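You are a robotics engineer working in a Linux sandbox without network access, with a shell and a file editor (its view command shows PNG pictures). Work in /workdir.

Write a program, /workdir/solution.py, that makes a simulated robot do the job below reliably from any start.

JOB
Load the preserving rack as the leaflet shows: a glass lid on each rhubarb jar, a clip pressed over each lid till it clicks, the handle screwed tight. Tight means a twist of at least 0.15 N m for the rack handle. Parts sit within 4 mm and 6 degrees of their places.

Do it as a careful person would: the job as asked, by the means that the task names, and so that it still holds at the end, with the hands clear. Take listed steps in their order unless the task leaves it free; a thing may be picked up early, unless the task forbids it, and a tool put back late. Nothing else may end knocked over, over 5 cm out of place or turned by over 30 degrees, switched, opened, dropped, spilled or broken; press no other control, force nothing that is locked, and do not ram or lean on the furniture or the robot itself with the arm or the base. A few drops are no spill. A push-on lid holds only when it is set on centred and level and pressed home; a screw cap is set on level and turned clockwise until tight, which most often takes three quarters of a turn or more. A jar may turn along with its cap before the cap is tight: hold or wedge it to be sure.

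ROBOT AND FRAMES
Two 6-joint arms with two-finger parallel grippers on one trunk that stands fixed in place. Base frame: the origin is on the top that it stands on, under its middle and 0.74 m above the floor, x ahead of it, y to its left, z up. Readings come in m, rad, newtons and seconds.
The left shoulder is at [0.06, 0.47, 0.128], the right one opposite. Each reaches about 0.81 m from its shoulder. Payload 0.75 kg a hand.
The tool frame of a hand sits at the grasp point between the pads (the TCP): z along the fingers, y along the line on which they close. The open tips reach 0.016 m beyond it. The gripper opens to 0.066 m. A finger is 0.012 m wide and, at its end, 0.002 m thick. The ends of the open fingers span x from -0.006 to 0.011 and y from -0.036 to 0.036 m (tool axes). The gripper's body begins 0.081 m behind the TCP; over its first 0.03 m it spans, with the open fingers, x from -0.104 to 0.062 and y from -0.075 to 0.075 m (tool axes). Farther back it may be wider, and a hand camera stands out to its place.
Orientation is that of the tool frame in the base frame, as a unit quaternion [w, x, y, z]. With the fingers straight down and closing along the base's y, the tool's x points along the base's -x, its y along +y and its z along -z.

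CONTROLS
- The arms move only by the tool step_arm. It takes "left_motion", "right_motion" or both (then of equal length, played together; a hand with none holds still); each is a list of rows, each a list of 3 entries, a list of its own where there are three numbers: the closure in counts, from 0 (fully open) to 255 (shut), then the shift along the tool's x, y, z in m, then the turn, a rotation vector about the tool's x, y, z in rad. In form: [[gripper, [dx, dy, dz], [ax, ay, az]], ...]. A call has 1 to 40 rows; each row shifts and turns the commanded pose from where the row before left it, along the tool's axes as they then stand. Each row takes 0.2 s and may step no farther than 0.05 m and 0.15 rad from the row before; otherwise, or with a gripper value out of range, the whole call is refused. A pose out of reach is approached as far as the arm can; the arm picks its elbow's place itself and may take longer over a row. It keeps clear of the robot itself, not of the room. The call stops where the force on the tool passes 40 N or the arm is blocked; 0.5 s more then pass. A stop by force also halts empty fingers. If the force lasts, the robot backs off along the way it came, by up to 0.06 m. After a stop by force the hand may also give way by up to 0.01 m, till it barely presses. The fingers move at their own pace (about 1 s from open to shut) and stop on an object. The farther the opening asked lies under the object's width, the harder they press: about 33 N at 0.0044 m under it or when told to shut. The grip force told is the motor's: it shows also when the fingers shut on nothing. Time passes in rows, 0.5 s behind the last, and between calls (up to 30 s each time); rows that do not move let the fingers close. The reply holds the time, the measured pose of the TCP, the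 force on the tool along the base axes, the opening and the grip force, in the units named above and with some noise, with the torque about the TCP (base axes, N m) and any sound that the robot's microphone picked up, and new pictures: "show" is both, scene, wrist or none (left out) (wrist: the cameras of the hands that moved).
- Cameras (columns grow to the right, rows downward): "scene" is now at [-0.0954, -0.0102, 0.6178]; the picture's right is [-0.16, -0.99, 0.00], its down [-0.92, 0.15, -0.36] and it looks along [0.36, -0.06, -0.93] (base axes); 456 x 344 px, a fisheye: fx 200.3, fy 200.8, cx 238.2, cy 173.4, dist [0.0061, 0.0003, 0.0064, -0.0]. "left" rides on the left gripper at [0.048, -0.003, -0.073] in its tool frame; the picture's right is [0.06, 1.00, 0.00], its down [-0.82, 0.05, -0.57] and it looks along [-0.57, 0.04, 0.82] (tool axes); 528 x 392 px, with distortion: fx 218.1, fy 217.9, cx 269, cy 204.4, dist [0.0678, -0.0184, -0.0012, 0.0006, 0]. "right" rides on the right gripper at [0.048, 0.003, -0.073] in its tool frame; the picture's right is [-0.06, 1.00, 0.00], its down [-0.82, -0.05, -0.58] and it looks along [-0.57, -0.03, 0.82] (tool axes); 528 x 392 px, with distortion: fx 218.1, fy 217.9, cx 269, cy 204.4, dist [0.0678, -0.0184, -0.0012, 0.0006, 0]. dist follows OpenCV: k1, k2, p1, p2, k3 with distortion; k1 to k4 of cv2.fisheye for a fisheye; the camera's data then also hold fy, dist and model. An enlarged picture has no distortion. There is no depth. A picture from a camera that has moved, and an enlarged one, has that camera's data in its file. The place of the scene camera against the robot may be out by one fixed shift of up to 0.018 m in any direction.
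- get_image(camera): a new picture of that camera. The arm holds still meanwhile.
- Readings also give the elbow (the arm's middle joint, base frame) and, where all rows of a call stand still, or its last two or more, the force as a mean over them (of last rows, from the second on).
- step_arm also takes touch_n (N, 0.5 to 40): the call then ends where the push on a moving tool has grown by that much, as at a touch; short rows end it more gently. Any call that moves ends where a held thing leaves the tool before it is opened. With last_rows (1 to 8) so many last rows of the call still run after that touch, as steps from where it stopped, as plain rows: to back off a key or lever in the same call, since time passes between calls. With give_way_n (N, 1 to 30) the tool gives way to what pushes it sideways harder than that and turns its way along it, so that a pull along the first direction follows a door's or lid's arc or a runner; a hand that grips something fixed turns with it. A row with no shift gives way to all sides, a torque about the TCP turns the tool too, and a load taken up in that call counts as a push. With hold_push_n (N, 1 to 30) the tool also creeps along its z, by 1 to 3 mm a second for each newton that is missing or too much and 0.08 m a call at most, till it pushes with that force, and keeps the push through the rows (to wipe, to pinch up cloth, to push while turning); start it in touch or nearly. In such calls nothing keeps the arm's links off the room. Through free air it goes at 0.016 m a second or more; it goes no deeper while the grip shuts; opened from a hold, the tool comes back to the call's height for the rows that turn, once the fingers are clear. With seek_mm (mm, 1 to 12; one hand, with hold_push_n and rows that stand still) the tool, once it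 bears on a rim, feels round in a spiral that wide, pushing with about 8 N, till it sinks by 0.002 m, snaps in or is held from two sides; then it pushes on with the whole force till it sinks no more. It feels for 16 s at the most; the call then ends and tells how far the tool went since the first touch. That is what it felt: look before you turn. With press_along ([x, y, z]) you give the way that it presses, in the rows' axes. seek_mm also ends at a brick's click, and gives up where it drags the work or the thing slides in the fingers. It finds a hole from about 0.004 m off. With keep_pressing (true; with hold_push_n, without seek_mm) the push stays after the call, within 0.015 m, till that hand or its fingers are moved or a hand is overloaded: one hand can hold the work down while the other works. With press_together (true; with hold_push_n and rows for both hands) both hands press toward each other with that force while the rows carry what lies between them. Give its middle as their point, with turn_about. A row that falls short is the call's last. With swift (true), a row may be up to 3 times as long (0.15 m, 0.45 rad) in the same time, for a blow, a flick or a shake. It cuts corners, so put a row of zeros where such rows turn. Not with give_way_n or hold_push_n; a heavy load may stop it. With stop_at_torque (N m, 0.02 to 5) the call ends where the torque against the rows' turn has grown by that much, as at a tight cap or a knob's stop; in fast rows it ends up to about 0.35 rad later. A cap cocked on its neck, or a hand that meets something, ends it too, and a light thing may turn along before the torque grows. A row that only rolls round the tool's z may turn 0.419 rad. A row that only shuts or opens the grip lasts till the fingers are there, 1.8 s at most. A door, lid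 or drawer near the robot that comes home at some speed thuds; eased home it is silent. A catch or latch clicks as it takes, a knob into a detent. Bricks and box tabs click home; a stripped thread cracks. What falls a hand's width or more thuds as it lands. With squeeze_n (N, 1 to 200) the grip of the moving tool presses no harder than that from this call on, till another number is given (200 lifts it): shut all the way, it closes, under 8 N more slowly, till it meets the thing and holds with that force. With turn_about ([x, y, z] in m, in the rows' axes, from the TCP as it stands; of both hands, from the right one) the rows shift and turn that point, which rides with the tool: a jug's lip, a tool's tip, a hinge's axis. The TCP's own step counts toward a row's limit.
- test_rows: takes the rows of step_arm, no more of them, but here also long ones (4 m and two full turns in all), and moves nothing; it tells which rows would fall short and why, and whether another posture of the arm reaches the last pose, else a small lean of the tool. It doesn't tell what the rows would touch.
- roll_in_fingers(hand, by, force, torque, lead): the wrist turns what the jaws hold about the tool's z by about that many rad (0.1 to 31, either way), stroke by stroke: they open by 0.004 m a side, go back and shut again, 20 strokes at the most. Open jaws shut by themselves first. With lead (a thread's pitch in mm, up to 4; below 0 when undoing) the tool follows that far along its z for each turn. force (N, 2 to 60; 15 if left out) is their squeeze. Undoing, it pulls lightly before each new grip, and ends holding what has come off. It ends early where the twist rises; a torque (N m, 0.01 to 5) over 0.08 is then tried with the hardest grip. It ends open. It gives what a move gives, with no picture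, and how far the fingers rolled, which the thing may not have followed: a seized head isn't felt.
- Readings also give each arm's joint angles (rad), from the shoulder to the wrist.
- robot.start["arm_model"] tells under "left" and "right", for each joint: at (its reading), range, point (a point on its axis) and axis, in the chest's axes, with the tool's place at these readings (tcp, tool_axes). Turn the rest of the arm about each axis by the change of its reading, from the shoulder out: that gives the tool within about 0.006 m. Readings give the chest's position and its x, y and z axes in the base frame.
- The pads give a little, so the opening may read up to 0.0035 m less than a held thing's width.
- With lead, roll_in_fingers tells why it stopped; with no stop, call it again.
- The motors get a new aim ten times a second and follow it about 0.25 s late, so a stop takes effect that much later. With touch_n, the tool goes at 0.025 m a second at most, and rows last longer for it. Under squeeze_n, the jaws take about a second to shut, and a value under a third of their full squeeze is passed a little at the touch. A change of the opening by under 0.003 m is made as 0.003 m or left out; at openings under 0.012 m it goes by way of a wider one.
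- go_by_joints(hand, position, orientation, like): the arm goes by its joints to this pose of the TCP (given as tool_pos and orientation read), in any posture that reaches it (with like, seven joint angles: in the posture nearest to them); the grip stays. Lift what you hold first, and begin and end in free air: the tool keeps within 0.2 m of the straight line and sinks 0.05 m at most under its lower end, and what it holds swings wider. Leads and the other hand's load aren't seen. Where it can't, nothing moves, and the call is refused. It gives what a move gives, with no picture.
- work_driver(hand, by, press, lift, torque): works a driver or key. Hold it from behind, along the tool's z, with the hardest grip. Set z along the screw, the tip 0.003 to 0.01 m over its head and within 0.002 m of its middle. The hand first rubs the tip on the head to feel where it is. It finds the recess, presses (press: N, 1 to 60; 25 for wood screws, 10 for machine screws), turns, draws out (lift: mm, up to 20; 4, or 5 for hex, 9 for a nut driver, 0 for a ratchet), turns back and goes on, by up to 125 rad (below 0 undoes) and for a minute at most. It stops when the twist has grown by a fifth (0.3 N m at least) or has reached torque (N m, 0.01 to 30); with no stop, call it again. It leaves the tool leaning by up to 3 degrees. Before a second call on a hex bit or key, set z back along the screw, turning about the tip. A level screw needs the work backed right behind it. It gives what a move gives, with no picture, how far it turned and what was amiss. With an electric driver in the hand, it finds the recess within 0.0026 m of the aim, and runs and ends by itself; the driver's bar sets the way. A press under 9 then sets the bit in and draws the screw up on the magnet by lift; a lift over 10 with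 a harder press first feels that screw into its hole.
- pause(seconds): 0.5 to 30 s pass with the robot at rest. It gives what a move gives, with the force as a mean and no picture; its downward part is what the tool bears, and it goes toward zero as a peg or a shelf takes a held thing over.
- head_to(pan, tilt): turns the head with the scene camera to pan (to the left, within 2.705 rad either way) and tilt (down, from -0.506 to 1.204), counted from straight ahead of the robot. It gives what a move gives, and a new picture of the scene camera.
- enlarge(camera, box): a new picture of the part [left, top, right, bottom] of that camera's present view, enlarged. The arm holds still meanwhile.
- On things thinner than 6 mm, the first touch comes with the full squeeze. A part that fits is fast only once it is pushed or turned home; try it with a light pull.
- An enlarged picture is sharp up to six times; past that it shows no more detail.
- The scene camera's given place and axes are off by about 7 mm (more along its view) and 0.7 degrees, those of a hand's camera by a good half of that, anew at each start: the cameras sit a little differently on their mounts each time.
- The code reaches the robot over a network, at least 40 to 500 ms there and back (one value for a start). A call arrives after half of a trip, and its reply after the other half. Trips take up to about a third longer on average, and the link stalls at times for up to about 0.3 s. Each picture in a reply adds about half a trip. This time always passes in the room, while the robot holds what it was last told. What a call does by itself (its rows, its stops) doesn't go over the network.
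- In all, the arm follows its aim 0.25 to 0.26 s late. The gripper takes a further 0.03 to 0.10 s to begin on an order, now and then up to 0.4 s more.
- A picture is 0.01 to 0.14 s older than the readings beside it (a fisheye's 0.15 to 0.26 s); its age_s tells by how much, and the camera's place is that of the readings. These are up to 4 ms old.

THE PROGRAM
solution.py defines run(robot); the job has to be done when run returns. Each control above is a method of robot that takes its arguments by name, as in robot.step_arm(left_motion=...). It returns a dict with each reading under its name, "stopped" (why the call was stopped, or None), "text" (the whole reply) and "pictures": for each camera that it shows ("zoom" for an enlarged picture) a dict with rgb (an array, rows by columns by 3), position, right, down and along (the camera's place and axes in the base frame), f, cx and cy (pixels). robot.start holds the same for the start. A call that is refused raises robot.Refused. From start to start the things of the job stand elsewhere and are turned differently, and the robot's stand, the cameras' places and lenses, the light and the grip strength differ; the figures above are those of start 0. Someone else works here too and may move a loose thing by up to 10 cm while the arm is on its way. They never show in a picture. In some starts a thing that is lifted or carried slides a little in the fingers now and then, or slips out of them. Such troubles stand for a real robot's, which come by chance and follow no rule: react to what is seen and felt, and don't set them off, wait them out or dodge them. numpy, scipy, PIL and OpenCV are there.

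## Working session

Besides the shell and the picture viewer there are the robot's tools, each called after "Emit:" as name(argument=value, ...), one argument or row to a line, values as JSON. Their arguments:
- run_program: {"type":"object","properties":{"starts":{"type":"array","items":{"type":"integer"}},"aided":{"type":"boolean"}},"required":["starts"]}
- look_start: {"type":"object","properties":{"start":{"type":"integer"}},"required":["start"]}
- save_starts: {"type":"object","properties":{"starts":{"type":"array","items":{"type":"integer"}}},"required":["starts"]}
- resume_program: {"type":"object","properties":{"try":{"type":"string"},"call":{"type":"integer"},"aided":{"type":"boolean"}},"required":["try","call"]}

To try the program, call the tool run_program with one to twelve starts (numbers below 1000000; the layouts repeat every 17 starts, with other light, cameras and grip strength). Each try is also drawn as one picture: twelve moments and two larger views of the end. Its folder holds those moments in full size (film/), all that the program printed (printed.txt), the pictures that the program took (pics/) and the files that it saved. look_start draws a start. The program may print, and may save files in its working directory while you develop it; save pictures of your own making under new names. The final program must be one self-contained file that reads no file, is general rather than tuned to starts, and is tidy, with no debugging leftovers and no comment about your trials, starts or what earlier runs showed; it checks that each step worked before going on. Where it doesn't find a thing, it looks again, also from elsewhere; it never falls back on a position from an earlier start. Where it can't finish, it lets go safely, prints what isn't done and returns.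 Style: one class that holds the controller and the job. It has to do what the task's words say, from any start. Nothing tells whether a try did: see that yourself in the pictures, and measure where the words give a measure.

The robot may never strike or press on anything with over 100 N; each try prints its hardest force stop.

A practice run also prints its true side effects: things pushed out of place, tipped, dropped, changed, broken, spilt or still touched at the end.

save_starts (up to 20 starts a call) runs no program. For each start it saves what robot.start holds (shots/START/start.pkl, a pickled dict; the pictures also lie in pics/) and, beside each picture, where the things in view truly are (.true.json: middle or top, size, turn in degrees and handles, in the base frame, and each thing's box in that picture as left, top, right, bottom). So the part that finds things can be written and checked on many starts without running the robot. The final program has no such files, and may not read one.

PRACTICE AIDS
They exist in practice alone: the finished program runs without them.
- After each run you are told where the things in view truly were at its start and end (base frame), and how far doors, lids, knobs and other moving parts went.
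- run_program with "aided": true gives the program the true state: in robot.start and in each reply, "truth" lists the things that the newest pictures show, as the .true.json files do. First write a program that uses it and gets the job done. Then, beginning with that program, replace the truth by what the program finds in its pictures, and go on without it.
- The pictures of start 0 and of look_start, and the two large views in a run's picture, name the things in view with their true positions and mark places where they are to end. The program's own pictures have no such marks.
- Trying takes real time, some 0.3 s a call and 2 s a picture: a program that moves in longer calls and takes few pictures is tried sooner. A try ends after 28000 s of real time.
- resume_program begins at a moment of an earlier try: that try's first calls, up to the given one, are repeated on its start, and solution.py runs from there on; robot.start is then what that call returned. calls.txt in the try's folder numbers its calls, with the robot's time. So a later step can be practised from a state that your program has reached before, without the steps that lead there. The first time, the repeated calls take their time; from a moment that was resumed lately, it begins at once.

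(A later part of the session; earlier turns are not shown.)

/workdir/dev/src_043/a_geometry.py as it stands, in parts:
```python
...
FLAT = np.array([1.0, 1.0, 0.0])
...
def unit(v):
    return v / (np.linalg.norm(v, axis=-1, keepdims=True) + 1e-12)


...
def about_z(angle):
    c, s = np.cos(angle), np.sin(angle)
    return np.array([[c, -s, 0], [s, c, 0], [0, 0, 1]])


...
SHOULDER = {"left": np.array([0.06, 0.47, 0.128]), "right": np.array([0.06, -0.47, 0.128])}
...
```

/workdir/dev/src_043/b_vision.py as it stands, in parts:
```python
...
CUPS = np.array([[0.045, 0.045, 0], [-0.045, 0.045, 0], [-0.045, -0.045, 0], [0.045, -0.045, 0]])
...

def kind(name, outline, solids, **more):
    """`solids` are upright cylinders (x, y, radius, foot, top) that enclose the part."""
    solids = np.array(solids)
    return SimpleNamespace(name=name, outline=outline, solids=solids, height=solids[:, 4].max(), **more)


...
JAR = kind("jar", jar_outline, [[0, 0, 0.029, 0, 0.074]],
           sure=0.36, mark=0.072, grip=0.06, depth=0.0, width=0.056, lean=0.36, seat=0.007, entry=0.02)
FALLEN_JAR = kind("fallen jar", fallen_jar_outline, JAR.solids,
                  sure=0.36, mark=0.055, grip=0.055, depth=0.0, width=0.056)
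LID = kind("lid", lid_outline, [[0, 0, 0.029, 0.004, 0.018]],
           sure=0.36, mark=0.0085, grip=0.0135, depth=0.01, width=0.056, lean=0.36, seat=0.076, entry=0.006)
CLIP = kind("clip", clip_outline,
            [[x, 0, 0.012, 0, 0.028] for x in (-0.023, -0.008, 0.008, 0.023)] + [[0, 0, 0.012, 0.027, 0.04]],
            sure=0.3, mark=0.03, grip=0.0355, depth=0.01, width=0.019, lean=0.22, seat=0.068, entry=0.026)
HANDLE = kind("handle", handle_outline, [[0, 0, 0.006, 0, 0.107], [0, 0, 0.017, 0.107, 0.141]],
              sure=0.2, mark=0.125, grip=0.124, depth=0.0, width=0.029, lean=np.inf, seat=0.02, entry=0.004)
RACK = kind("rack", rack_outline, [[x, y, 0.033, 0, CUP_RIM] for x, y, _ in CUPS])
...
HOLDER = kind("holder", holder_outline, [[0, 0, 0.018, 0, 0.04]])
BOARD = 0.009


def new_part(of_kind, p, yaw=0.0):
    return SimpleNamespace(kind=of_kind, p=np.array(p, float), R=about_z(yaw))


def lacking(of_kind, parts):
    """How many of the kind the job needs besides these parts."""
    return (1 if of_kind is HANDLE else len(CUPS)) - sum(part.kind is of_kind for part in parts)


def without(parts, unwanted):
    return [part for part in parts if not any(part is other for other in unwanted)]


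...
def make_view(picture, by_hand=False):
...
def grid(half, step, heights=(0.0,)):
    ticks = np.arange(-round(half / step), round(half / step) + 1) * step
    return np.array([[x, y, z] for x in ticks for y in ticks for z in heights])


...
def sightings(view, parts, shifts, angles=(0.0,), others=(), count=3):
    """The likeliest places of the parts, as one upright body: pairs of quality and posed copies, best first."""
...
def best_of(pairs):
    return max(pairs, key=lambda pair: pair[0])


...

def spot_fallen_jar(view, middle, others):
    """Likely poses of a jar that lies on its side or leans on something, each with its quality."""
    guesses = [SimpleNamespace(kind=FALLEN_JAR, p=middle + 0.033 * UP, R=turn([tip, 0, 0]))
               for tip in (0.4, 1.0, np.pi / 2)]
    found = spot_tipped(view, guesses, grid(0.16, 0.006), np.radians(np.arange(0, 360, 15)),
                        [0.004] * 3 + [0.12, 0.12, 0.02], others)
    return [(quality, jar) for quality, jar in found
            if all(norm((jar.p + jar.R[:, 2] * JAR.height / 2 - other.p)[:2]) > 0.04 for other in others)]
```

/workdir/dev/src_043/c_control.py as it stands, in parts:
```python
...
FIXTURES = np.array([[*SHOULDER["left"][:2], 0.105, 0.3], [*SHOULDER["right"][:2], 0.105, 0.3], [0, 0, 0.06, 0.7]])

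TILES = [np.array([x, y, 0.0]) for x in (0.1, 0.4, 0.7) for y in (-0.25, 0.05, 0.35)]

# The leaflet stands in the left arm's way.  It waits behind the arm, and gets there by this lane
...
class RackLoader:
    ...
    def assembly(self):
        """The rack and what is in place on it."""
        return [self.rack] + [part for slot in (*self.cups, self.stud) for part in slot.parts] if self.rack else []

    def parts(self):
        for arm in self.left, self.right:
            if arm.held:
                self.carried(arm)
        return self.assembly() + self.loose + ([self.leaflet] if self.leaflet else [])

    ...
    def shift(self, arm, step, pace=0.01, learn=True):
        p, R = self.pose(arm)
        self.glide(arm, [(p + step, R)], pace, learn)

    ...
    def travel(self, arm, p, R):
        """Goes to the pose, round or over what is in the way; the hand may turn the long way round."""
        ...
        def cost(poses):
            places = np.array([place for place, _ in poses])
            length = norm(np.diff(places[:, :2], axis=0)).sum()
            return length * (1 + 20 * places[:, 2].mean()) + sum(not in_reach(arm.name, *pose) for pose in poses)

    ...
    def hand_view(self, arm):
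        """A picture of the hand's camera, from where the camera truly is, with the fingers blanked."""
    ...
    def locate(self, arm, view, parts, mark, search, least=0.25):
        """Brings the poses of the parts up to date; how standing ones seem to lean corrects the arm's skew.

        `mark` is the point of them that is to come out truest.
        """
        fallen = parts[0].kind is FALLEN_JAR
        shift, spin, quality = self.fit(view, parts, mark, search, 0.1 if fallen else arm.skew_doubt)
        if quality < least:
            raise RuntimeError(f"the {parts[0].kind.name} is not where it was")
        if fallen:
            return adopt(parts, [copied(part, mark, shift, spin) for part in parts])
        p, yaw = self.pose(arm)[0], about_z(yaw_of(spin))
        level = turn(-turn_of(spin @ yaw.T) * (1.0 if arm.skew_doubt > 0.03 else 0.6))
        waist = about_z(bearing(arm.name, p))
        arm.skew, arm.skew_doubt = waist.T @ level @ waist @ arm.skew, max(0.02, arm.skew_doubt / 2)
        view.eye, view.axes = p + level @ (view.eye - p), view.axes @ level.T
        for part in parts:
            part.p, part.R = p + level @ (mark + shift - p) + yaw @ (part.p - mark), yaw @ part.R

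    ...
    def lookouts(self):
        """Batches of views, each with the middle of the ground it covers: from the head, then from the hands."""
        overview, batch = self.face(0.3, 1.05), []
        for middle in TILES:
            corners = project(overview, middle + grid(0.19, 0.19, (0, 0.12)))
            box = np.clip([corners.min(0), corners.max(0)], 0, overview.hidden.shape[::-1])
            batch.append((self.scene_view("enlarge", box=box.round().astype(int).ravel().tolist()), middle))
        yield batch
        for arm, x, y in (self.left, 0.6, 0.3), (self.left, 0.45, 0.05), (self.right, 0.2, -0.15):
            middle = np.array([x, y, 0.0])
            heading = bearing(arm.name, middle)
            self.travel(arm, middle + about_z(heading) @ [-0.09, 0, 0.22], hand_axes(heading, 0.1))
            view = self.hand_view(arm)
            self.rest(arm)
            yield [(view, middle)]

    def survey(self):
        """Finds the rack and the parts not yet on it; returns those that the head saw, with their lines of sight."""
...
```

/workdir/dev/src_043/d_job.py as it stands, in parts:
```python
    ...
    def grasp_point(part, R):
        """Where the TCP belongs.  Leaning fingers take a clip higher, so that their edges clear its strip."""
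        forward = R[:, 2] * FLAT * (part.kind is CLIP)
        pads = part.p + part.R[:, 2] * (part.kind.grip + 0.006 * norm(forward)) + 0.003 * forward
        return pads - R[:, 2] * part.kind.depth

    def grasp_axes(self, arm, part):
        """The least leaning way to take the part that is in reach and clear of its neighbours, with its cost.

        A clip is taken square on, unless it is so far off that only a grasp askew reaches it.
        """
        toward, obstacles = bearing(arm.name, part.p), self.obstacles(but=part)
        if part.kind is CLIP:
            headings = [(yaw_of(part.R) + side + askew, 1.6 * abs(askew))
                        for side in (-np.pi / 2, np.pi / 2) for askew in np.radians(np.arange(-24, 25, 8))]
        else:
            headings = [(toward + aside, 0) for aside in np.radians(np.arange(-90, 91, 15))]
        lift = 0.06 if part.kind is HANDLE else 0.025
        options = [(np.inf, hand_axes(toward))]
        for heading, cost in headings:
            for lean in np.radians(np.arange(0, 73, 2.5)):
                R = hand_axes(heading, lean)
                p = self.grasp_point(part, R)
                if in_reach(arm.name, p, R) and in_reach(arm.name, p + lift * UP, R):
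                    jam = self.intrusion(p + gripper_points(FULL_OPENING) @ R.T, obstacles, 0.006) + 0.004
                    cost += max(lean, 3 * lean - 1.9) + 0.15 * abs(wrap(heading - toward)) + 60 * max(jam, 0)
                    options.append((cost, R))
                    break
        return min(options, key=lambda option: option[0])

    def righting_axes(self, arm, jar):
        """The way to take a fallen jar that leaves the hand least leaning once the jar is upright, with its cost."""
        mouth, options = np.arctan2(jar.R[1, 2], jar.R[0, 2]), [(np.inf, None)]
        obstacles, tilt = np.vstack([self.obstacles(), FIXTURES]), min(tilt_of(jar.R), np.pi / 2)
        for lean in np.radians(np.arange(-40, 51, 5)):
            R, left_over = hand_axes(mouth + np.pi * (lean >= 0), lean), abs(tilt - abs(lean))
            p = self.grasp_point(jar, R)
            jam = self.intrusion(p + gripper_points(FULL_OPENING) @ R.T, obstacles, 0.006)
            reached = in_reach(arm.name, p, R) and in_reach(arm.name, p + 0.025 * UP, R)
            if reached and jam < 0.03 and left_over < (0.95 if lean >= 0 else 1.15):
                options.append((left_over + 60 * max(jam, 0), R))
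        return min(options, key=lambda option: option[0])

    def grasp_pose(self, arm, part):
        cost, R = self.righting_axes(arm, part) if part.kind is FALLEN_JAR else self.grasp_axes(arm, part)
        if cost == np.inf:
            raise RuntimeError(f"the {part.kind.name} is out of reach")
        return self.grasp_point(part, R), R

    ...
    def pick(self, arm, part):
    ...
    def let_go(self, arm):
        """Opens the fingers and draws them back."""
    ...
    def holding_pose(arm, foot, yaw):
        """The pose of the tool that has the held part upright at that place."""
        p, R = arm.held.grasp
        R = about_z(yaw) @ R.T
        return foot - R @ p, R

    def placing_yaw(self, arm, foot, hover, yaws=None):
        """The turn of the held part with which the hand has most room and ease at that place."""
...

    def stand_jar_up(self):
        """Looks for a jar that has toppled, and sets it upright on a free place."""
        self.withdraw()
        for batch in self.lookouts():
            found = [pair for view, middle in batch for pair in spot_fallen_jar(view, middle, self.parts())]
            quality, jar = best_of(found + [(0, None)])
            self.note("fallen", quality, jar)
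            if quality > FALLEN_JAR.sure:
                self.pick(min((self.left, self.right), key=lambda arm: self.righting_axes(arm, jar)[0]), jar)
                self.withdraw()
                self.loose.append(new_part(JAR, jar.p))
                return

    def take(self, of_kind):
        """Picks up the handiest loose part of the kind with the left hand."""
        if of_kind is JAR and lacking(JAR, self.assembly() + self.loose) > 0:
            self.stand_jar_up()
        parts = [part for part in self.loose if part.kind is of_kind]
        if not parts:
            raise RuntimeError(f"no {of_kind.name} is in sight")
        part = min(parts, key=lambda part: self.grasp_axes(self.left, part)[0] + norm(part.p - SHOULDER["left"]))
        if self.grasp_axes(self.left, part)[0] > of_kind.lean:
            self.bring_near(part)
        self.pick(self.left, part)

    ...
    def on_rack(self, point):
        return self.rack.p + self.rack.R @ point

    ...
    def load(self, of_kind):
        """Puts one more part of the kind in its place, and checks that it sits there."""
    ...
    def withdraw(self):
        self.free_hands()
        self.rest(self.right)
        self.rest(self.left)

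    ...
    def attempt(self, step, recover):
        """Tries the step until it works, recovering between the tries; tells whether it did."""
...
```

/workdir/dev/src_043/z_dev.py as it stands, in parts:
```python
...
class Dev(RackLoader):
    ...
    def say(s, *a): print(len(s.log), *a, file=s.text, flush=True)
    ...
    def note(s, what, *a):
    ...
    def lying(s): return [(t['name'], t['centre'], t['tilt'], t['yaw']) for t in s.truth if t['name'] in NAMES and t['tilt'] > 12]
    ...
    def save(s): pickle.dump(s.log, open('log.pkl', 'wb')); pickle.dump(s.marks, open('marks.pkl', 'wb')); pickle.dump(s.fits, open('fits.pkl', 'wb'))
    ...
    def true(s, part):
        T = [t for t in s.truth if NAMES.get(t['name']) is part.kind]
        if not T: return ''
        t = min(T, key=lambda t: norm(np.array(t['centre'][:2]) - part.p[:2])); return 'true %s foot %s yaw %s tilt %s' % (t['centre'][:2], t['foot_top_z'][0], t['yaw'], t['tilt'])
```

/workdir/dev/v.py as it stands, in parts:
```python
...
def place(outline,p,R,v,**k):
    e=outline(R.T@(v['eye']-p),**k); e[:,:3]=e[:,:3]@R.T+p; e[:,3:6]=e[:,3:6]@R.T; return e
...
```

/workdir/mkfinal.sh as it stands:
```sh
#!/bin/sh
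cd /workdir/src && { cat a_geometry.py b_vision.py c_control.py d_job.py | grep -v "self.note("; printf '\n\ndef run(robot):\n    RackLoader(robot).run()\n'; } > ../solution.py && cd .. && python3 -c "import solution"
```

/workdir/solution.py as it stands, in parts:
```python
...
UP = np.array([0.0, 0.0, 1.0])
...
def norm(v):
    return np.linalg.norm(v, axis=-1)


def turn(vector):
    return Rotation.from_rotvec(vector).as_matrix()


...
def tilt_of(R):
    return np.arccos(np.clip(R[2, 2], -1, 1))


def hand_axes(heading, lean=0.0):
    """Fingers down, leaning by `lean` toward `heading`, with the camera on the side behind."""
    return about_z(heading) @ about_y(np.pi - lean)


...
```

View /workdir/view/a.png

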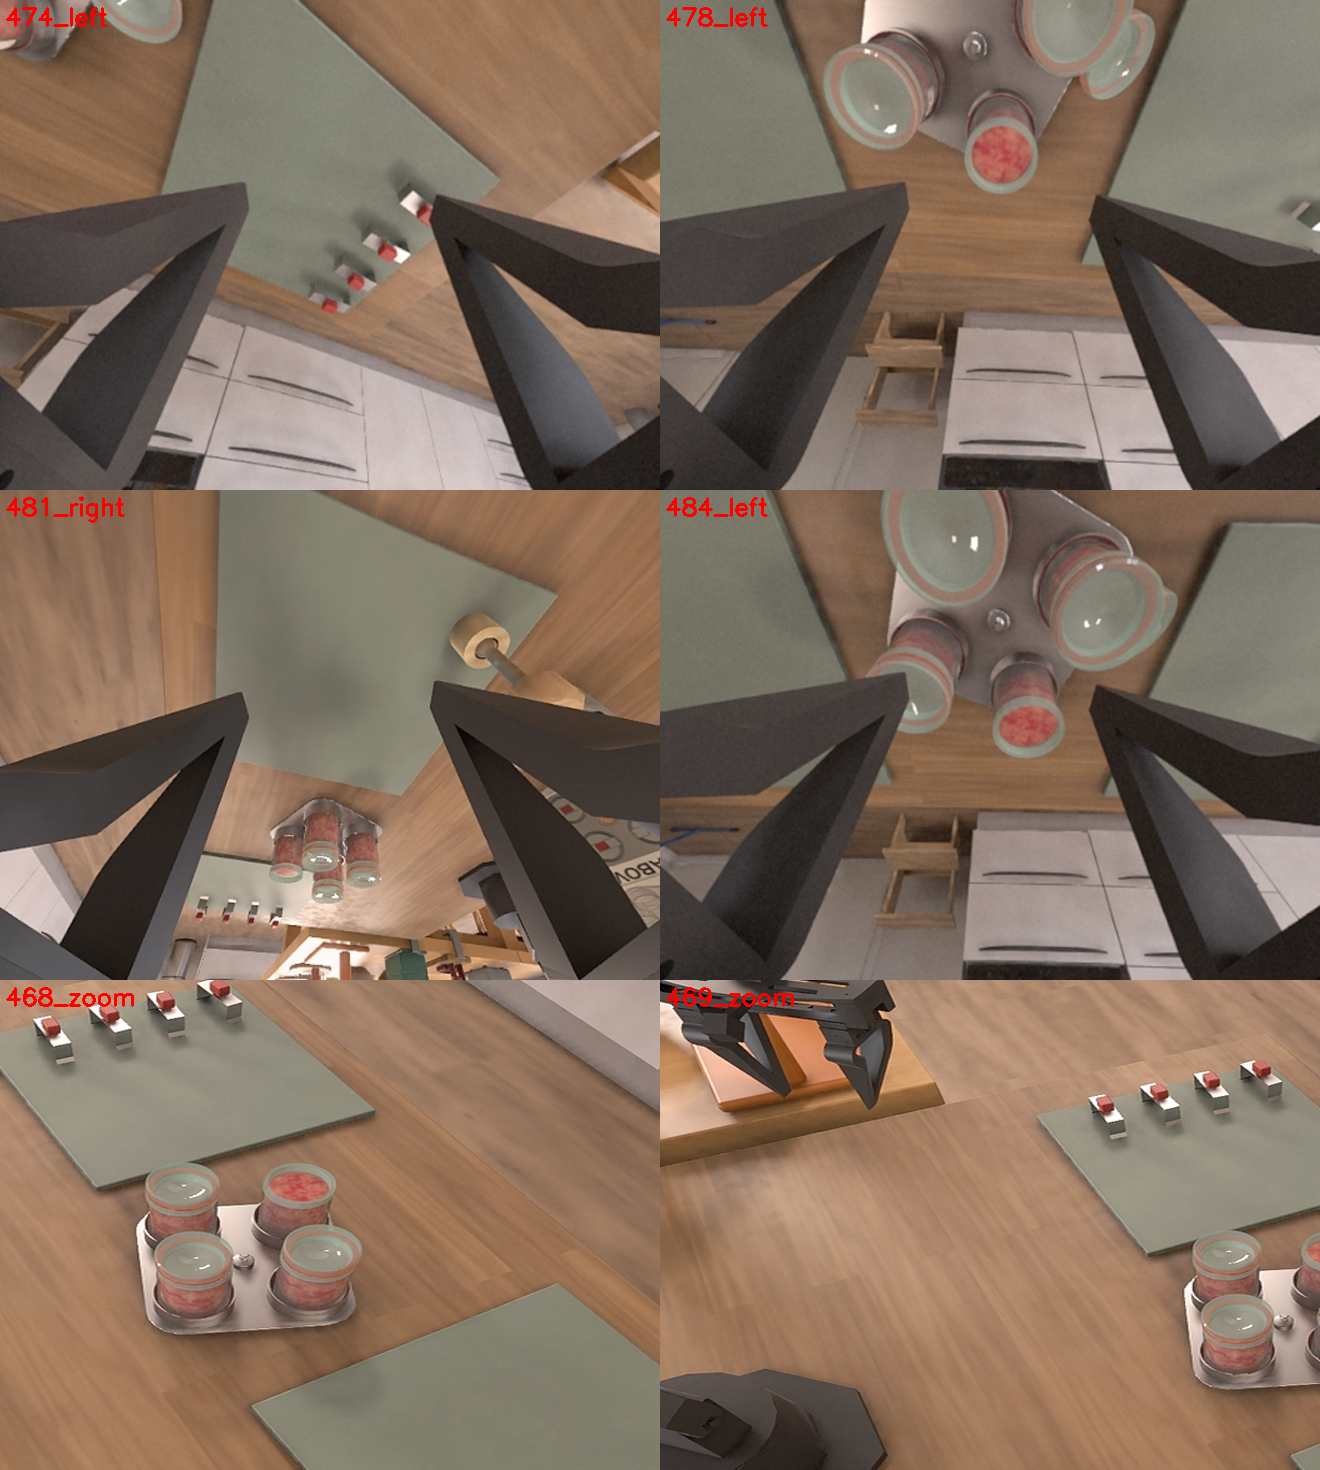

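```bash
cd /workdir/src; python3 - <<'E'
import sys
sys.path.insert(0,'../tools'); from sub import sub
sub('b_vision.py',
'''def kind(name, outline, solids, **more):
    """`solids` are upright cylinders (x, y, radius, foot, top) that enclose the part."""
    solids = np.array(solids)
    return SimpleNamespace(name=name, outline=outline, solids=solids, height=solids[:, 4].max(), **more)
''',
'''def kind(name, outline, solids, tips=(), **more):
    """`solids` are upright cylinders (x, y, radius, foot, top) that enclose the part.

    A fallen part has `tips`: the tilts at which it is looked for, each with the height of its foot.
    """
    solids = np.array(solids)
    return SimpleNamespace(name=name, outline=outline, solids=solids, height=solids[:, 4].max(), tips=tips, **more)
''',
'''FALLEN_JAR = kind("fallen jar", fallen_jar_outline, JAR.solids,
                  sure=0.36, mark=0.055, grip=0.055, depth=0.0, width=0.056)
''','',
'''BOARD = 0.009
''',
'''FALLEN = {"jar": kind("fallen jar", fallen_jar_outline, JAR.solids, [(0.4, 0.033), (1.0, 0.033), (np.pi / 2, 0.033)],
                      sure=0.36, mark=0.055, grip=0.055, depth=0.0, width=0.056),
          "lid": kind("fallen lid", lid_outline, LID.solids, [(0.25, 0.008), (0.6, 0.014)],
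                      sure=0.36, mark=0.0085, grip=0.0135, depth=0.01, width=0.056)}
BOARD = 0.009
''',
'''def spot_fallen_jar(view, middle, others):
    """Likely poses of a jar that lies on its side or leans on something, each with its quality."""
    guesses = [SimpleNamespace(kind=FALLEN_JAR, p=middle + 0.033 * UP, R=turn([tip, 0, 0]))
               for tip in (0.4, 1.0, np.pi / 2)]
''',
'''def spot_fallen(view, middle, of_kind, others):
    """Likely poses of a part that lies on its side or leans on something, each with its quality."""
    guesses = [SimpleNamespace(kind=of_kind, p=middle + foot * UP, R=turn([tip, 0, 0])) for tip, foot in of_kind.tips]
''',
'''    return [(quality, jar) for quality, jar in found
            if all(norm((jar.p + jar.R[:, 2] * JAR.height / 2 - other.p)[:2]) > 0.04 for other in others)]''',
'''    return [(quality, part) for quality, part in found
            if all(norm((part.p + part.R[:, 2] * of_kind.height / 2 - other.p)[:2]) > 0.04 for other in others)]''')
sub('c_control.py',
'''        fallen = parts[0].kind is FALLEN_JAR
''','''        fallen = bool(parts[0].kind.tips)
''',
'''        for arm, x, y in (self.left, 0.6, 0.3), (self.left, 0.45, 0.05), (self.right, 0.2, -0.15):
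            middle = np.array([x, y, 0.0])
''','''        for x, y in LOOKOUTS:
            arm, middle = self.left if y > 0 else self.right, np.array([x, y, 0.0])
''',
'''TILES = [np.array([x, y, 0.0]) for x in (0.1, 0.4, 0.7) for y in (-0.25, 0.05, 0.35)]
''','''# The middles of the stretches of table that the head searches, and of those that the hands search after it.
TILES = [np.array([x, y, 0.0]) for x in (0.1, 0.4, 0.7) for y in (-0.25, 0.05, 0.35)]
LOOKOUTS = [(0.6, 0.3), (0.46, 0.18), (0.45, 0.05), (0.2, -0.15)]
''')
sub('d_job.py',
'''    def righting_axes(self, arm, jar):
        """The way to take a fallen jar that leaves the hand least leaning once the jar is upright, with its cost."""
        mouth, options = np.arctan2(jar.R[1, 2], jar.R[0, 2]), [(np.inf, None)]
        obstacles, tilt = np.vstack([self.obstacles(), FIXTURES]), min(tilt_of(jar.R), np.pi / 2)
''','''    def righting_axes(self, arm, part):
        """The way to take a fallen part that leaves the hand least leaning once it is upright, with its cost."""
        top, options = np.arctan2(part.R[1, 2], part.R[0, 2]), [(np.inf, None)]
        obstacles, tilt = np.vstack([self.obstacles(), FIXTURES]), min(tilt_of(part.R), np.pi / 2)
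''',
'''hand_axes(mouth + np.pi''','''hand_axes(top + np.pi''',
'''            p = self.grasp_point(jar, R)
''','''            p = self.grasp_point(part, R)
''',
'''if part.kind is FALLEN_JAR else''','''if part.kind.tips else''',
'''    def stand_jar_up(self):
        """Looks for a jar that has toppled, and sets it upright on a free place."""
        self.withdraw()
        for batch in self.lookouts():
            found = [pair for view, middle in batch for pair in spot_fallen_jar(view, middle, self.parts())]
            quality, jar = best_of(found + [(0, None)])
            self.note("fallen", quality, jar)
            if quality > FALLEN_JAR.sure:
                self.pick(min((self.left, self.right), key=lambda arm: self.righting_axes(arm, jar)[0]), jar)
                self.withdraw()
                self.loose.append(new_part(JAR, jar.p))
                return
''','''    def stand_up(self, of_kind):
        """Looks for a part of the kind that lies tipped, and sets it upright on a free place."""
        fallen = FALLEN[of_kind.name]
        self.withdraw()
        for batch in self.lookouts():
            found = [pair for view, middle in batch for pair in spot_fallen(view, middle, fallen, self.parts())]
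            quality, part = best_of(found + [(0, None)])
            self.note("fallen", quality, part)
            if quality > fallen.sure:
                self.pick(min((self.left, self.right), key=lambda arm: self.righting_axes(arm, part)[0]), part)
                self.withdraw()
                self.loose.append(new_part(of_kind, part.p))
                return
''',
'''        if of_kind is JAR and lacking(JAR, self.assembly() + self.loose) > 0:
            self.stand_jar_up()
''','''        if of_kind.name in FALLEN and lacking(of_kind, self.assembly() + self.loose) > 0:
            self.stand_up(of_kind)
''')
E
grep -n "FALLEN_JAR\|spot_fallen_jar\|stand_jar_up" a_*.py b_*.py c_*.py d_*.py z_dev.py ../tools/fake.py; cd ..; ./mkfinal.sh; cp solution.py /tmp/cand.py; cp dev/final_043.py solution.py
cat > /tmp/an2.py <<'E'
import sys,json,cv2,time,numpy as np
from multiprocessing import Pool
sys.path.insert(0,'/tmp'); from cand import *
np.set_printoptions(precision=1,suppress=True,linewidth=200)
D='/workdir/runs/043_start212/pics/'
def job(a):
    n,mid=a
    body=[new_part(RACK,[.354,.12,0],np.radians(24))]
    for k,(x,y) in enumerate(((.295,.143),(.377,.179),(.331,.059),(.414,.095))):
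        body+=[new_part(JAR,[x,y,.007])]+[new_part(LID,[x,y,.076])]*(k<3)
    j=json.load(open(D+n+'.json')); v=make_view(dict(j,rgb=cv2.imread(D+n+'.png')[:,:,::-1]))
    q,seen=best_of(sightings(v,body,grid(.04,.005),np.radians(np.arange(-10,11,5))))
    if q>.26: body=seen
    body+=[new_part(CLIP,[x,y,.009],.8) for x,y in ((.768,.265),(.724,.309),(.68,.353),(.637,.397))]+[new_part(HANDLE,[.065,-.153,.01]),new_part(HOLDER,[.065,-.153,.009])]
    t=time.time(); f=sorted(spot_fallen(v,np.array([*mid,0.]),FALLEN['lid'],body),key=lambda p:-p[0])[:2]; t=time.time()-t
    u=sightings(v,[new_part(LID,[*mid,BOARD])],grid(.16,.005),[0],body,7)[:2]
    return '%s rack %.2f %s | t %.1f '%(n,q,body[0].p*1e3,t)+' '.join('%.2f %s tilt %.0f top %.0f;'%(q,p.p*1e3,np.degrees(tilt_of(p.R)),np.degrees(np.arctan2(p.R[1,2],p.R[0,2]))) for q,p in f)+' | up '+' '.join('%.2f %s'%(q,p[0].p*1e3) for q,p in u)
jobs=[('474_left',(.52,.25)),('478_left',(.45,.05)),('507_left',(.45,.05)),('481_right',(.2,-.15))]+[(f'{464+k}_zoom',tuple(t[:2])) for k,t in enumerate(TILES)]
with Pool(4) as P:
    for r in P.imap(job,jobs): print(r,flush=True)
E
nproc; OMP_NUM_THREADS=1 timeout 100 python3 /tmp/an2.py
```

```text
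2
474_left rack 0.26 [354. 120.   0.] | t 20.7 0.56 [416.8 211.4  10.4] tilt 28 top 4; 0.53 [416.9 211.6  10.1] tilt 23 top 0; | up 0.33 [418.6 213.3  10. ] 0.23 [402.3 108.6  10. ]
478_left rack 0.52 [354.7 128.4  -4.2] | t 21.9 0.53 [429.  201.2   9.2] tilt 23 top 10; 0.15 [436.5 206.2  14.3] tilt 29 top -61; | up 0.39 [380.  182.6   9.1] 0.31 [426.6 200.4  10.1]
507_left rack 0.53 [355.1 128.4  -4.2] | t 20.4 0.54 [429.5 201.4   8.8] tilt 24 top 9; 0.15 [436.2 205.7  15.2] tilt 28 top -61; | up 0.38 [380.7 182.6   9.1] 0.29 [426.8 200.6  10.2]
481_right rack 0.35 [377.7 144.3   7.1] | t 20.8 0.17 [ 116.9 -295.7   14. ] tilt 33 top -36; 0.16 [ 71.3 -93.6  11.3] tilt 39 top -123; | up 0.13 [ 127.6 -304.9    8.9] 0.10 [ 69.5 -93.2   9.4]
464_zoom rack 0.19 [354. 120.   0.] | t 20.9 0.23 [  78.4 -203.5    8.2] tilt 5 top -13; 0.16 [  80.  -201.9   16.9] tilt 31 top -137; | up 0.24 [  79.1 -203.     9.6] 0.08 [ -20.4 -411.4    9.1]
465_zoom rack 0.50 [333.2 117.    6.8] | t 17.7 0.16 [-46.4 184.   14.7] tilt 34 top 155; 0.15 [-47.4 185.5   6.1] tilt 27 top 142; | up 0.10 [253.9 130.4  10.8] 0.09 [-15.7   6.5   8.9]
466_zoom rack 0.49 [337.6 119.4   0.2] | t 21.7 0.15 [-46.1 185.   13.4] tilt 36 top 162; 0.15 [-47.2 185.7   6.4] tilt 28 top 146; | up 0.11 [ -2.8 390.6  11. ] 0.10 [-15.8 451.2   9.4]
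467_zoom rack 0.00 [354. 120.   0.] | t 17.0 0.27 [ 542.7 -308.9   16. ] tilt 42 top -45; 0.08 [ 254.  -285.2   14.6] tilt 28 top -29; | up 0.07 [ 518.  -375.8   11.3] 0.06 [ 471.2 -401.6   10.4]
468_zoom rack 0.55 [331.5 116.5   9.2] | t 20.2 0.00 [418. 200.   8.] tilt 14 top -150; 0.00 [364.  62.   8.] tilt 14 top -150; | up 0.01 [415.2  49.2   9.1] 0.00 [365.  60.   9.]
469_zoom rack 0.54 [334.4 117.6   5. ] | t 17.4 0.14 [400.1 209.8  13.7] tilt 35 top -45; 0.12 [414.9 258.4   8.9] tilt 17 top 47; | up 0.10 [420.4 265.5   9.3] 0.09 [380.8 235.6   9.6]
470_zoom rack 0.00 [354. 120.   0.] | t 16.8 0.37 [ 820.3 -358.8   13.7] tilt 34 top -45; 0.37 [ 772.2 -406.9   13.7] tilt 34 top -44; | up 0.11 [ 859.7 -385.3    8.6] 0.11 [ 839.7 -404.9    8.4]
471_zoom rack 0.58 [335.6 116.9   4.5] | t 13.5 0.32 [543.7  88.1  19.6] tilt 50 top 44; 0.11 [574.6  77.   14.1] tilt 32 top 61; | up 0.09 [593.7  85.8   8.2] 0.06 [550.3  59.6   9.1]
472_zoom rack 0.56 [337.1 117.4   3.2] | t 9.0 0.14 [722.  350.2   5.5] tilt 24 top 74; 0.04 [803.8 296.1   9.6] tilt 14 top -25; | up 0.07 [632.4 433.6   6.4] 0.06 [719.2 372.9   7.5]
```

```bash
cd /workdir/src; python3 - <<'E'
import sys
sys.path.insert(0,'../tools'); from sub import sub
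sub('b_vision.py','''(0.6, 0.014)],
                      sure=0.36,''','''(0.6, 0.014)],
                      sure=0.45,''')
E
cat > t12.py <<'E'
def run(robot):
    s = Dev(robot)
    try:
        if all(s.attempt(step, s.withdraw) for step in (s.get_ready, s.park_leaflet, s.take_stock)):
            arm = s.left
            lid = min((p for p in s.loose if p.kind is LID), key=lambda p: norm(p.p - SHOULDER['left']))
            s.pick(arm, lid)
            cup = max((s.on_rack(c) for c in CUPS), key=lambda c: c[0] + .8 * c[1])
            k = int(abs(robot.start['left_ft_force'][0]) * 10 + abs(robot.start['left_ft_force'][2]) * 10) % 3
            out = about_z((-.7, .5, 0)[k]) @ unit((cup - s.rack.p) * FLAT)
            foot = cup + 0.047 * out + UP * 0.04
            s.travel(arm, *s.holding_pose(arm, foot, s.placing_yaw(arm, foot, 0.02)))
            s.shift(arm, -0.008 * UP); s.let_go(arm); s.hand_view(arm); s.say('DROPPED', s.lying(), s.true(lid))
            s.withdraw(); s.survey()
            stray = [p for p in s.loose if p.kind is LID and norm(p.p - foot) < .07]
            s.say('STRAY', len(stray))
            if stray and k == 2:
                s.pick(arm, stray[0]); s.withdraw()
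            else:
                s.loose = without(s.loose, stray); s.stand_up(LID)
            s.hand_view(arm); s.say('END', s.lying())
    except RuntimeError as e:
        s.note('trouble', e); print(e); s.withdraw()
    finally: s.save()
E
cd ..; grep -h "found lid" runs/03*/notes.txt runs/04*/notes.txt | awk '{print $4}' | sort -n | awk '{a[NR]=$1} END{print NR, a[1],a[2],a[3],a[5],a[10],a[int(NR/10)],a[int(NR/2)]}'; ./mk.sh t12.py
```

```text
785 0.38 0.38 0.47 0.48 0.49 0.54 0.60
```

Emit:
run_program(
  starts=[212,213,214,216],
  aided=true,
)

```text
start 212: the program ran to its end; ended at 359 s after 130 calls; force stops 0; side effects: none; picture: runs/044_start212/film.png
truly, at the start (base frame, m): preserving rack middle [0.354, 0.12, 0.014], turned 24.0 degrees; rhubarb jar middle [0.166, -0.11, 0.047], turned 59.0 degrees; glass lid middle [0.615, 0.142, 0.018], turned 45.0 degrees; rhubarb jar middle [0.245, -0.047, 0.047], turned 27.0 degrees; glass lid middle [0.673, 0.214, 0.018], turned 45.0 degrees; rhubarb jar middle [0.234, -0.206, 0.047], turned 72.0 degrees; glass lid middle [0.548, 0.21, 0.018], turned 45.0 degrees; rhubarb jar middle [0.316, -0.132, 0.047], turned 39.0 degrees; glass lid middle [0.606, 0.281, 0.018], turned 45.0 degrees; spring clip middle [0.768, 0.265, 0.029], turned 49.0 degrees; spring clip middle [0.724, 0.309, 0.029], turned 40.0 degrees; spring clip middle [0.68, 0.353, 0.029], turned 47.0 degrees; spring clip middle [0.637, 0.397, 0.029], turned 42.0 degrees; rack handle middle [0.065, -0.153, 0.08], turned 47.0 degrees; preserving rack leaflet middle [0.215, 0.273, 0.137], turned 63.0 degrees; lid board middle [0.626, 0.273, 0.005], turned 45.0 degrees
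truly, at the end (base frame, m): preserving rack middle [0.354, 0.12, 0.014], turned 24.0 degrees; rhubarb jar middle [0.166, -0.11, 0.047], turned 59.0 degrees; glass lid middle [0.615, 0.142, 0.018], turned 45.0 degrees; rhubarb jar middle [0.245, -0.047, 0.047], turned 27.0 degrees; glass lid middle [0.673, 0.214, 0.018], turned 45.0 degrees; rhubarb jar middle [0.234, -0.206, 0.047], turned 72.0 degrees; glass lid middle [0.4, 0.218, 0.024], turned 21.0 degrees; rhubarb jar middle [0.316, -0.132, 0.047], turned 39.0 degrees; glass lid middle [0.606, 0.281, 0.018], turned 45.0 degrees; spring clip middle [0.768, 0.265, 0.029], turned 49.0 degrees; spring clip middle [0.724, 0.309, 0.029], turned 40.0 degrees; spring clip middle [0.68, 0.353, 0.029], turned 47.0 degrees; spring clip middle [0.637, 0.397, 0.029], turned 42.0 degrees; rack handle middle [0.065, -0.153, 0.08], turned 47.0 degrees; lid board middle [0.626, 0.273, 0.005], turned 45.0 degrees; jar board middle [0.199, -0.14, 0.025], turned 47.0 degrees

start 213: the program ran to its end; ended at 275 s after 119 calls; force stops 0; side effects: none; picture: runs/044_start213/film.png
truly, at the start (base frame, m): preserving rack middle [0.329, 0.122, 0.014], turned 47.0 degrees; rhubarb jar middle [0.165, -0.109, 0.047], turned 50.0 degrees; glass lid middle [0.586, 0.14, 0.018], turned 44.0 degrees; rhubarb jar middle [0.254, -0.06, 0.047], turned 18.0 degrees; glass lid middle [0.645, 0.212, 0.018], turned 44.0 degrees; rhubarb jar middle [0.216, -0.215, 0.047], turned 63.0 degrees; glass lid middle [0.52, 0.209, 0.018], turned 44.0 degrees; rhubarb jar middle [0.309, -0.156, 0.047], turned 30.0 degrees; glass lid middle [0.579, 0.28, 0.018], turned 44.0 degrees; spring clip middle [0.74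, 0.261, 0.029], turned 48.0 degrees; spring clip middle [0.697, 0.306, 0.029], turned 39.0 degrees; spring clip middle [0.654, 0.351, 0.029], turned 46.0 degrees; spring clip middle [0.611, 0.395, 0.029], turned 41.0 degrees; rack handle middle [0.059, -0.135, 0.08], turned 38.0 degrees; preserving rack leaflet middle [0.219, 0.297, 0.136], turned 57.0 degrees; lid board middle [0.599, 0.271, 0.005], turned 44.0 degrees
truly, at the end (base frame, m): preserving rack middle [0.329, 0.122, 0.014], turned 47.0 degrees; rhubarb jar middle [0.165, -0.109, 0.047], turned 50.0 degrees; glass lid middle [0.586, 0.14, 0.018], turned 44.0 degrees; rhubarb jar middle [0.254, -0.06, 0.047], turned 18.0 degrees; glass lid middle [0.645, 0.212, 0.018], turned 44.0 degrees; rhubarb jar middle [0.216, -0.215, 0.047], turned 63.0 degrees; glass lid middle [0.52, 0.209, 0.018], turned -32.0 degrees; rhubarb jar middle [0.309, -0.156, 0.047], turned 30.0 degrees; glass lid middle [0.579, 0.28, 0.018], turned 44.0 degrees; spring clip middle [0.74, 0.261, 0.029], turned 48.0 degrees; spring clip middle [0.697, 0.306, 0.029], turned 39.0 degrees; spring clip middle [0.654, 0.351, 0.029], turned 46.0 degrees; spring clip middle [0.611, 0.395, 0.029], turned 41.0 degrees; rack handle middle [0.059, -0.135, 0.08], turned 38.0 degrees; lid board middle [0.599, 0.271, 0.005], turned 44.0 degrees; jar board middle [0.193, -0.145, 0.025], turned 38.0 degrees

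start 214: the program ran to its end; ended at 331 s after 109 calls; force stops 0; side effects: none; picture: runs/044_start214/film.png
truly, at the start (base frame, m): preserving rack middle [0.363, 0.127, 0.014], turned 30.0 degrees; rhubarb jar middle [0.162, -0.117, 0.047], turned 54.0 degrees; glass lid middle [0.605, 0.162, 0.018], turned 44.0 degrees; rhubarb jar middle [0.246, -0.061, 0.047], turned 22.0 degrees; glass lid middle [0.664, 0.234, 0.018], turned 44.0 degrees; rhubarb jar middle [0.22, -0.219, 0.047], turned 67.0 degrees; glass lid middle [0.538, 0.23, 0.018], turned 44.0 degrees; rhubarb jar middle [0.308, -0.153, 0.047], turned 34.0 degrees; glass lid middle [0.597, 0.301, 0.018], turned 44.0 degrees; spring clip middle [0.758, 0.284, 0.029], turned 48.0 degrees; spring clip middle [0.715, 0.329, 0.029], turned 39.0 degrees; spring clip middle [0.671, 0.373, 0.029], turned 46.0 degrees; spring clip middle [0.628, 0.417, 0.029], turned 41.0 degrees; rack handle middle [0.057, -0.151, 0.08], turned 42.0 degrees; preserving rack leaflet middle [0.264, 0.341, 0.133], turned 44.0 degrees; jar board middle [0.192, -0.15, 0.025], turned 42.0 degrees
truly, at the end (base frame, m): preserving rack middle [0.363, 0.127, 0.014], turned 30.0 degrees; rhubarb jar middle [0.162, -0.117, 0.047], turned 54.0 degrees; glass lid middle [0.605, 0.162, 0.018], turned 44.0 degrees; rhubarb jar middle [0.246, -0.061, 0.047], turned 22.0 degrees; glass lid middle [0.664, 0.234, 0.018], turned 44.0 degrees; rhubarb jar middle [0.22, -0.219, 0.047], turned 67.0 degrees; glass lid middle [0.363, 0.232, 0.023], turned 29.0 degrees; rhubarb jar middle [0.308, -0.153, 0.047], turned 34.0 degrees; glass lid middle [0.597, 0.301, 0.018], turned 44.0 degrees; spring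 clip middle [0.758, 0.284, 0.029], turned 48.0 degrees; spring clip middle [0.715, 0.329, 0.029], turned 39.0 degrees; spring clip middle [0.671, 0.373, 0.029], turned 46.0 degrees; spring clip middle [0.628, 0.417, 0.029], turned 41.0 degrees; rack handle middle [0.057, -0.151, 0.08], turned 42.0 degrees; lid board middle [0.617, 0.293, 0.005], turned 44.0 degrees; jar board middle [0.192, -0.15, 0.025], turned 42.0 degrees

start 216: the program ran to its end; ended at 154 s after 68 calls; force stops 0; side effects: none; picture: runs/044_start216/film.png
truly, at the start (base frame, m): preserving rack middle [0.36, 0.105, 0.014], turned 48.0 degrees; rhubarb jar middle [0.172, -0.12, 0.047], turned 55.0 degrees; glass lid middle [0.609, 0.127, 0.018], turned 47.0 degrees; rhubarb jar middle [0.256, -0.064, 0.047], turned 23.0 degrees; glass lid middle [0.665, 0.201, 0.018], turned 47.0 degrees; rhubarb jar middle [0.232, -0.222, 0.047], turned 68.0 degrees; glass lid middle [0.54, 0.192, 0.018], turned 47.0 degrees; rhubarb jar middle [0.32, -0.155, 0.047], turned 35.0 degrees; glass lid middle [0.595, 0.266, 0.018], turned 47.0 degrees; spring clip middle [0.757, 0.255, 0.029], turned 51.0 degrees; spring clip middle [0.712, 0.298, 0.029], turned 42.0 degrees; spring clip middle [0.667, 0.34, 0.029], turned 49.0 degrees; spring clip middle [0.622, 0.383, 0.029], turned 44.0 degrees; rack handle middle [0.068, -0.155, 0.08], turned 43.0 degrees; preserving rack leaflet middle [0.191, 0.243, 0.133], turned 42.0 degrees; jar board middle [0.203, -0.153, 0.025], turned 43.0 degrees
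truly, at the end (base frame, m): preserving rack middle [0.36, 0.105, 0.014], turned 48.0 degrees; rhubarb jar middle [0.172, -0.12, 0.047], turned 55.0 degrees; glass lid middle [0.609, 0.127, 0.018], turned 47.0 degrees; rhubarb jar middle [0.256, -0.064, 0.047], turned 23.0 degrees; glass lid middle [0.665, 0.201, 0.018], turned 47.0 degrees; rhubarb jar middle [0.232, -0.222, 0.047], turned 68.0 degrees; glass lid middle [0.539, 0.193, 0.018], turned 47.0 degrees; rhubarb jar middle [0.32, -0.155, 0.047], turned 35.0 degrees; glass lid middle [0.595, 0.266, 0.018], turned 47.0 degrees; spring clip middle [0.757, 0.255, 0.029], turned 51.0 degrees; spring clip middle [0.712, 0.298, 0.029], turned 42.0 degrees; spring clip middle [0.667, 0.34, 0.029], turned 49.0 degrees; spring clip middle [0.622, 0.383, 0.029], turned 44.0 degrees; rack handle middle [0.068, -0.155, 0.08], turned 43.0 degrees; lid board middle [0.615, 0.258, 0.005], turned 47.0 degrees; jar board middle [0.203, -0.153, 0.025], turned 43.0 degrees
the lid slipped out of the fingers
```

```bash
cd /workdir; for r in 212 213 214; do echo == $r; grep -v "glide\|TEXT\|found [jch]" runs/044_start$r/notes.txt | awk '/DROPPED/{f=1} f' | cut -c1-200 | head -50; done; ls runs/044_start212/pics | grep png | tail -22 | tr '\n' ' ';  ls runs/044_start214/pics | grep png | tail -22 | tr '\n' ' '
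```

```text
== 212
79 DROPPED [('glass lid', [0.4, 0.218, 0.024], 54, 21.0)] true [0.4, 0.218] foot -0.012 yaw 21.0 tilt 54
92   found lid 0.60 [607.  140.1   7.9]
92   found lid 0.59 [665.6 210.8   7.4]
92   found lid 0.59 [601.  277.3   8. ]
92 survey 0.45 [359.1 119.8  -8.6] {'jar': 0, 'lid': 1, 'clip': 0, 'handle': 0}
95   found lid 0.62 [601.8 278.6   9.1]
95   found lid 0.60 [607.  140.1   7.9]
95   found lid 0.59 [665.6 210.8   7.4]
95 survey 0.45 [359.1 119.8  -8.6] {'jar': 0, 'lid': 1, 'clip': 0, 'handle': 0}
98   found lid 0.62 [601.8 278.6   9.1]
98   found lid 0.60 [607.  140.1   7.9]
98   found lid 0.59 [665.6 210.8   7.4]
98 survey 0.45 [359.1 119.8  -8.6] {'jar': 0, 'lid': 1, 'clip': 0, 'handle': 0}
101   found lid 0.62 [601.8 278.6   9.1]
101   found lid 0.60 [607.  140.1   7.9]
101   found lid 0.59 [665.6 210.8   7.4]
101 survey 0.45 [359.1 119.8  -8.6] {'jar': 0, 'lid': 1, 'clip': 0, 'handle': 0}
104   found lid 0.62 [601.8 278.6   9.1]
104   found lid 0.60 [607.  140.1   7.9]
104   found lid 0.59 [665.6 210.8   7.4]
104 survey 0.45 [359.1 119.8  -8.6] {'jar': 0, 'lid': 1, 'clip': 0, 'handle': 0}
104 STRAY 0
117 fallen fallen lid q 0.38 [ 836.5 -326.    21.3] tilt, top [ 35.3 -44.7] [('glass lid', [0.4, 0.218, 0.024], 54, 21.0)]
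120 fallen fallen lid q 0.10 [672.3 170.1  16.9] tilt, top [  33.4 -150.5] [('glass lid', [0.4, 0.218, 0.024], 54, 21.0)]
123 fallen fallen lid q 0.24 [397.7 223.4  23. ] tilt, top [32.6 42.3] [('glass lid', [0.4, 0.218, 0.024], 54, 21.0)]
126 fallen fallen lid q 0.26 [405.8 214.8  20.1] tilt, top [41.9 63.8] [('glass lid', [0.4, 0.218, 0.024], 54, 21.0)]
129 fallen fallen lid q 0.00 [179.8 -60.   16.7] tilt, top [ 14.3 180. ] [('glass lid', [0.4, 0.218, 0.024], 54, 21.0)]
130 END [('glass lid', [0.4, 0.218, 0.024], 54, 21.0)]
== 213
64 DROPPED [] true [0.454, 0.164] foot 0.0 yaw 26.0 tilt 0
77   found lid 0.57 [578.5 146.    8.1]
77   found lid 0.57 [572.8 281.5   7.5]
77   found lid 0.57 [636.2 214.2   7.2]
77   found lid 0.47 [444.4 168.4   7.2]
77 survey 0.35 [333.9 131.6  -4. ] {'jar': 0, 'lid': 0, 'clip': 0, 'handle': 0}
77 STRAY 1
90 fallen fallen lid q 0.49 [445.1 168.7  15.6] tilt, top [ 2.7 68.8] []
92 locate fallen lid shift [ 9.2  2.1 -5.6] turn [ 1.9 -1.5  0. ] q 0.51 skew [ 3.5 -1.7 -0. ]
94 locate fallen lid shift [-0.  -0.4 -0.8] turn [ 0.9 -0.2  0. ] q 0.50 skew [ 3.5 -1.7 -0. ]
101 grip fallen lid 0.0546 0.0
103 held fallen lid shift [-0.2 -0.2 -1.4] turn [-0.1  0.2 -0. ] q 0.53 skew [ 3.5 -1.7 -0. ]
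106 held fallen lid shift [0.3 0.7 0.6] turn [-0.2  0.4  0. ] q 0.54 skew [ 3.5 -1.7 -0. ]
114 lowered 0.3
119 END []
== 214
58 DROPPED [('glass lid', [0.363, 0.232, 0.023], 50, 29.0)] true [0.363, 0.232] foot -0.01 yaw 29.0 tilt 50
71   found lid 0.63 [600.9 158.5   7.9]
71   found lid 0.61 [592.  295.9   8.6]
71   found lid 0.58 [657.1 229.1   8.8]
71 survey 0.43 [367.  123.8  -7.2] {'jar': 0, 'lid': 1, 'clip': 0, 'handle': 0}
74   found lid 0.63 [600.9 158.5   7.9]
74   found lid 0.61 [592.  295.9   8.6]
74   found lid 0.58 [657.1 229.1   8.8]
74 survey 0.43 [367.  123.8  -7.2] {'jar': 0, 'lid': 1, 'clip': 0, 'handle': 0}
77   found lid 0.63 [600.9 158.5   7.9]
77   found lid 0.61 [592.  295.9   8.6]
77   found lid 0.58 [657.1 229.1   8.8]
77 survey 0.43 [367.  123.8  -7.2] {'jar': 0, 'lid': 1, 'clip': 0, 'handle': 0}
80   found lid 0.63 [600.9 158.5   7.9]
80   found lid 0.61 [592.  295.9   8.6]
80   found lid 0.58 [657.1 229.1   8.8]
80 survey 0.43 [367.  123.8  -7.2] {'jar': 0, 'lid': 1, 'clip': 0, 'handle': 0}
83   found lid 0.63 [600.9 158.5   7.9]
83   found lid 0.61 [592.  295.9   8.6]
83   found lid 0.58 [657.1 229.1   8.8]
83 survey 0.43 [367.  123.8  -7.2] {'jar': 0, 'lid': 1, 'clip': 0, 'handle': 0}
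83 STRAY 0
96 fallen fallen lid q 0.36 [ 787.7 -416.2   21.5] tilt, top [ 33.2 -42.6] [('glass lid', [0.363, 0.232, 0.023], 50, 29.0)]
99 fallen fallen lid q 0.00 [686.2 402.6  16.7] tilt, top [14.4 15.1] [('glass lid', [0.363, 0.232, 0.023], 50, 29.0)]
102 fallen fallen lid q 0.33 [364.3 224.4  21. ] tilt, top [ 28.4 -87.7] [('glass lid', [0.363, 0.232, 0.023], 50, 29.0)]
105 fallen fallen lid q 0.15 [300.6 135.8  16.5] tilt, top [13.3 57.8] [('glass lid', [0.363, 0.232, 0.023], 50, 29.0)]
108 fallen fallen lid q 0.00 [262.2 -18.6  16.7] tilt, top [ 14.3 -15. ] [('glass lid', [0.363, 0.232, 0.023], 50, 29.0)]
109 END [('glass lid', [0.363, 0.232, 0.023], 50, 29.0)]
105_zoom.png 106_zoom.png 109_left.png 112_left.png 116_left.png 120_right.png 124_scene.png 125_scene.png 126_zoom.png 127_zoom.png 128_zoom.png 129_zoom.png 130_zoom.png 131_zoom.png 132_zoom.png 133_zoom.png 134_zoom.png 137_left.png 141_left.png 145_left.png 149_right.png 151_left.png 084_zoom.png 085_zoom.png 088_left.png 092_left.png 096_left.png 100_right.png 105_scene.png 106_scene.png 107_zoom.png 108_zoom.png 109_zoom.png 110_zoom.png 111_zoom.png 112_zoom.png 113_zoom.png 114_zoom.png 115_zoom.png 118_left.png 122_left.png 126_left.png 130_right.png 132_left.png 
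```

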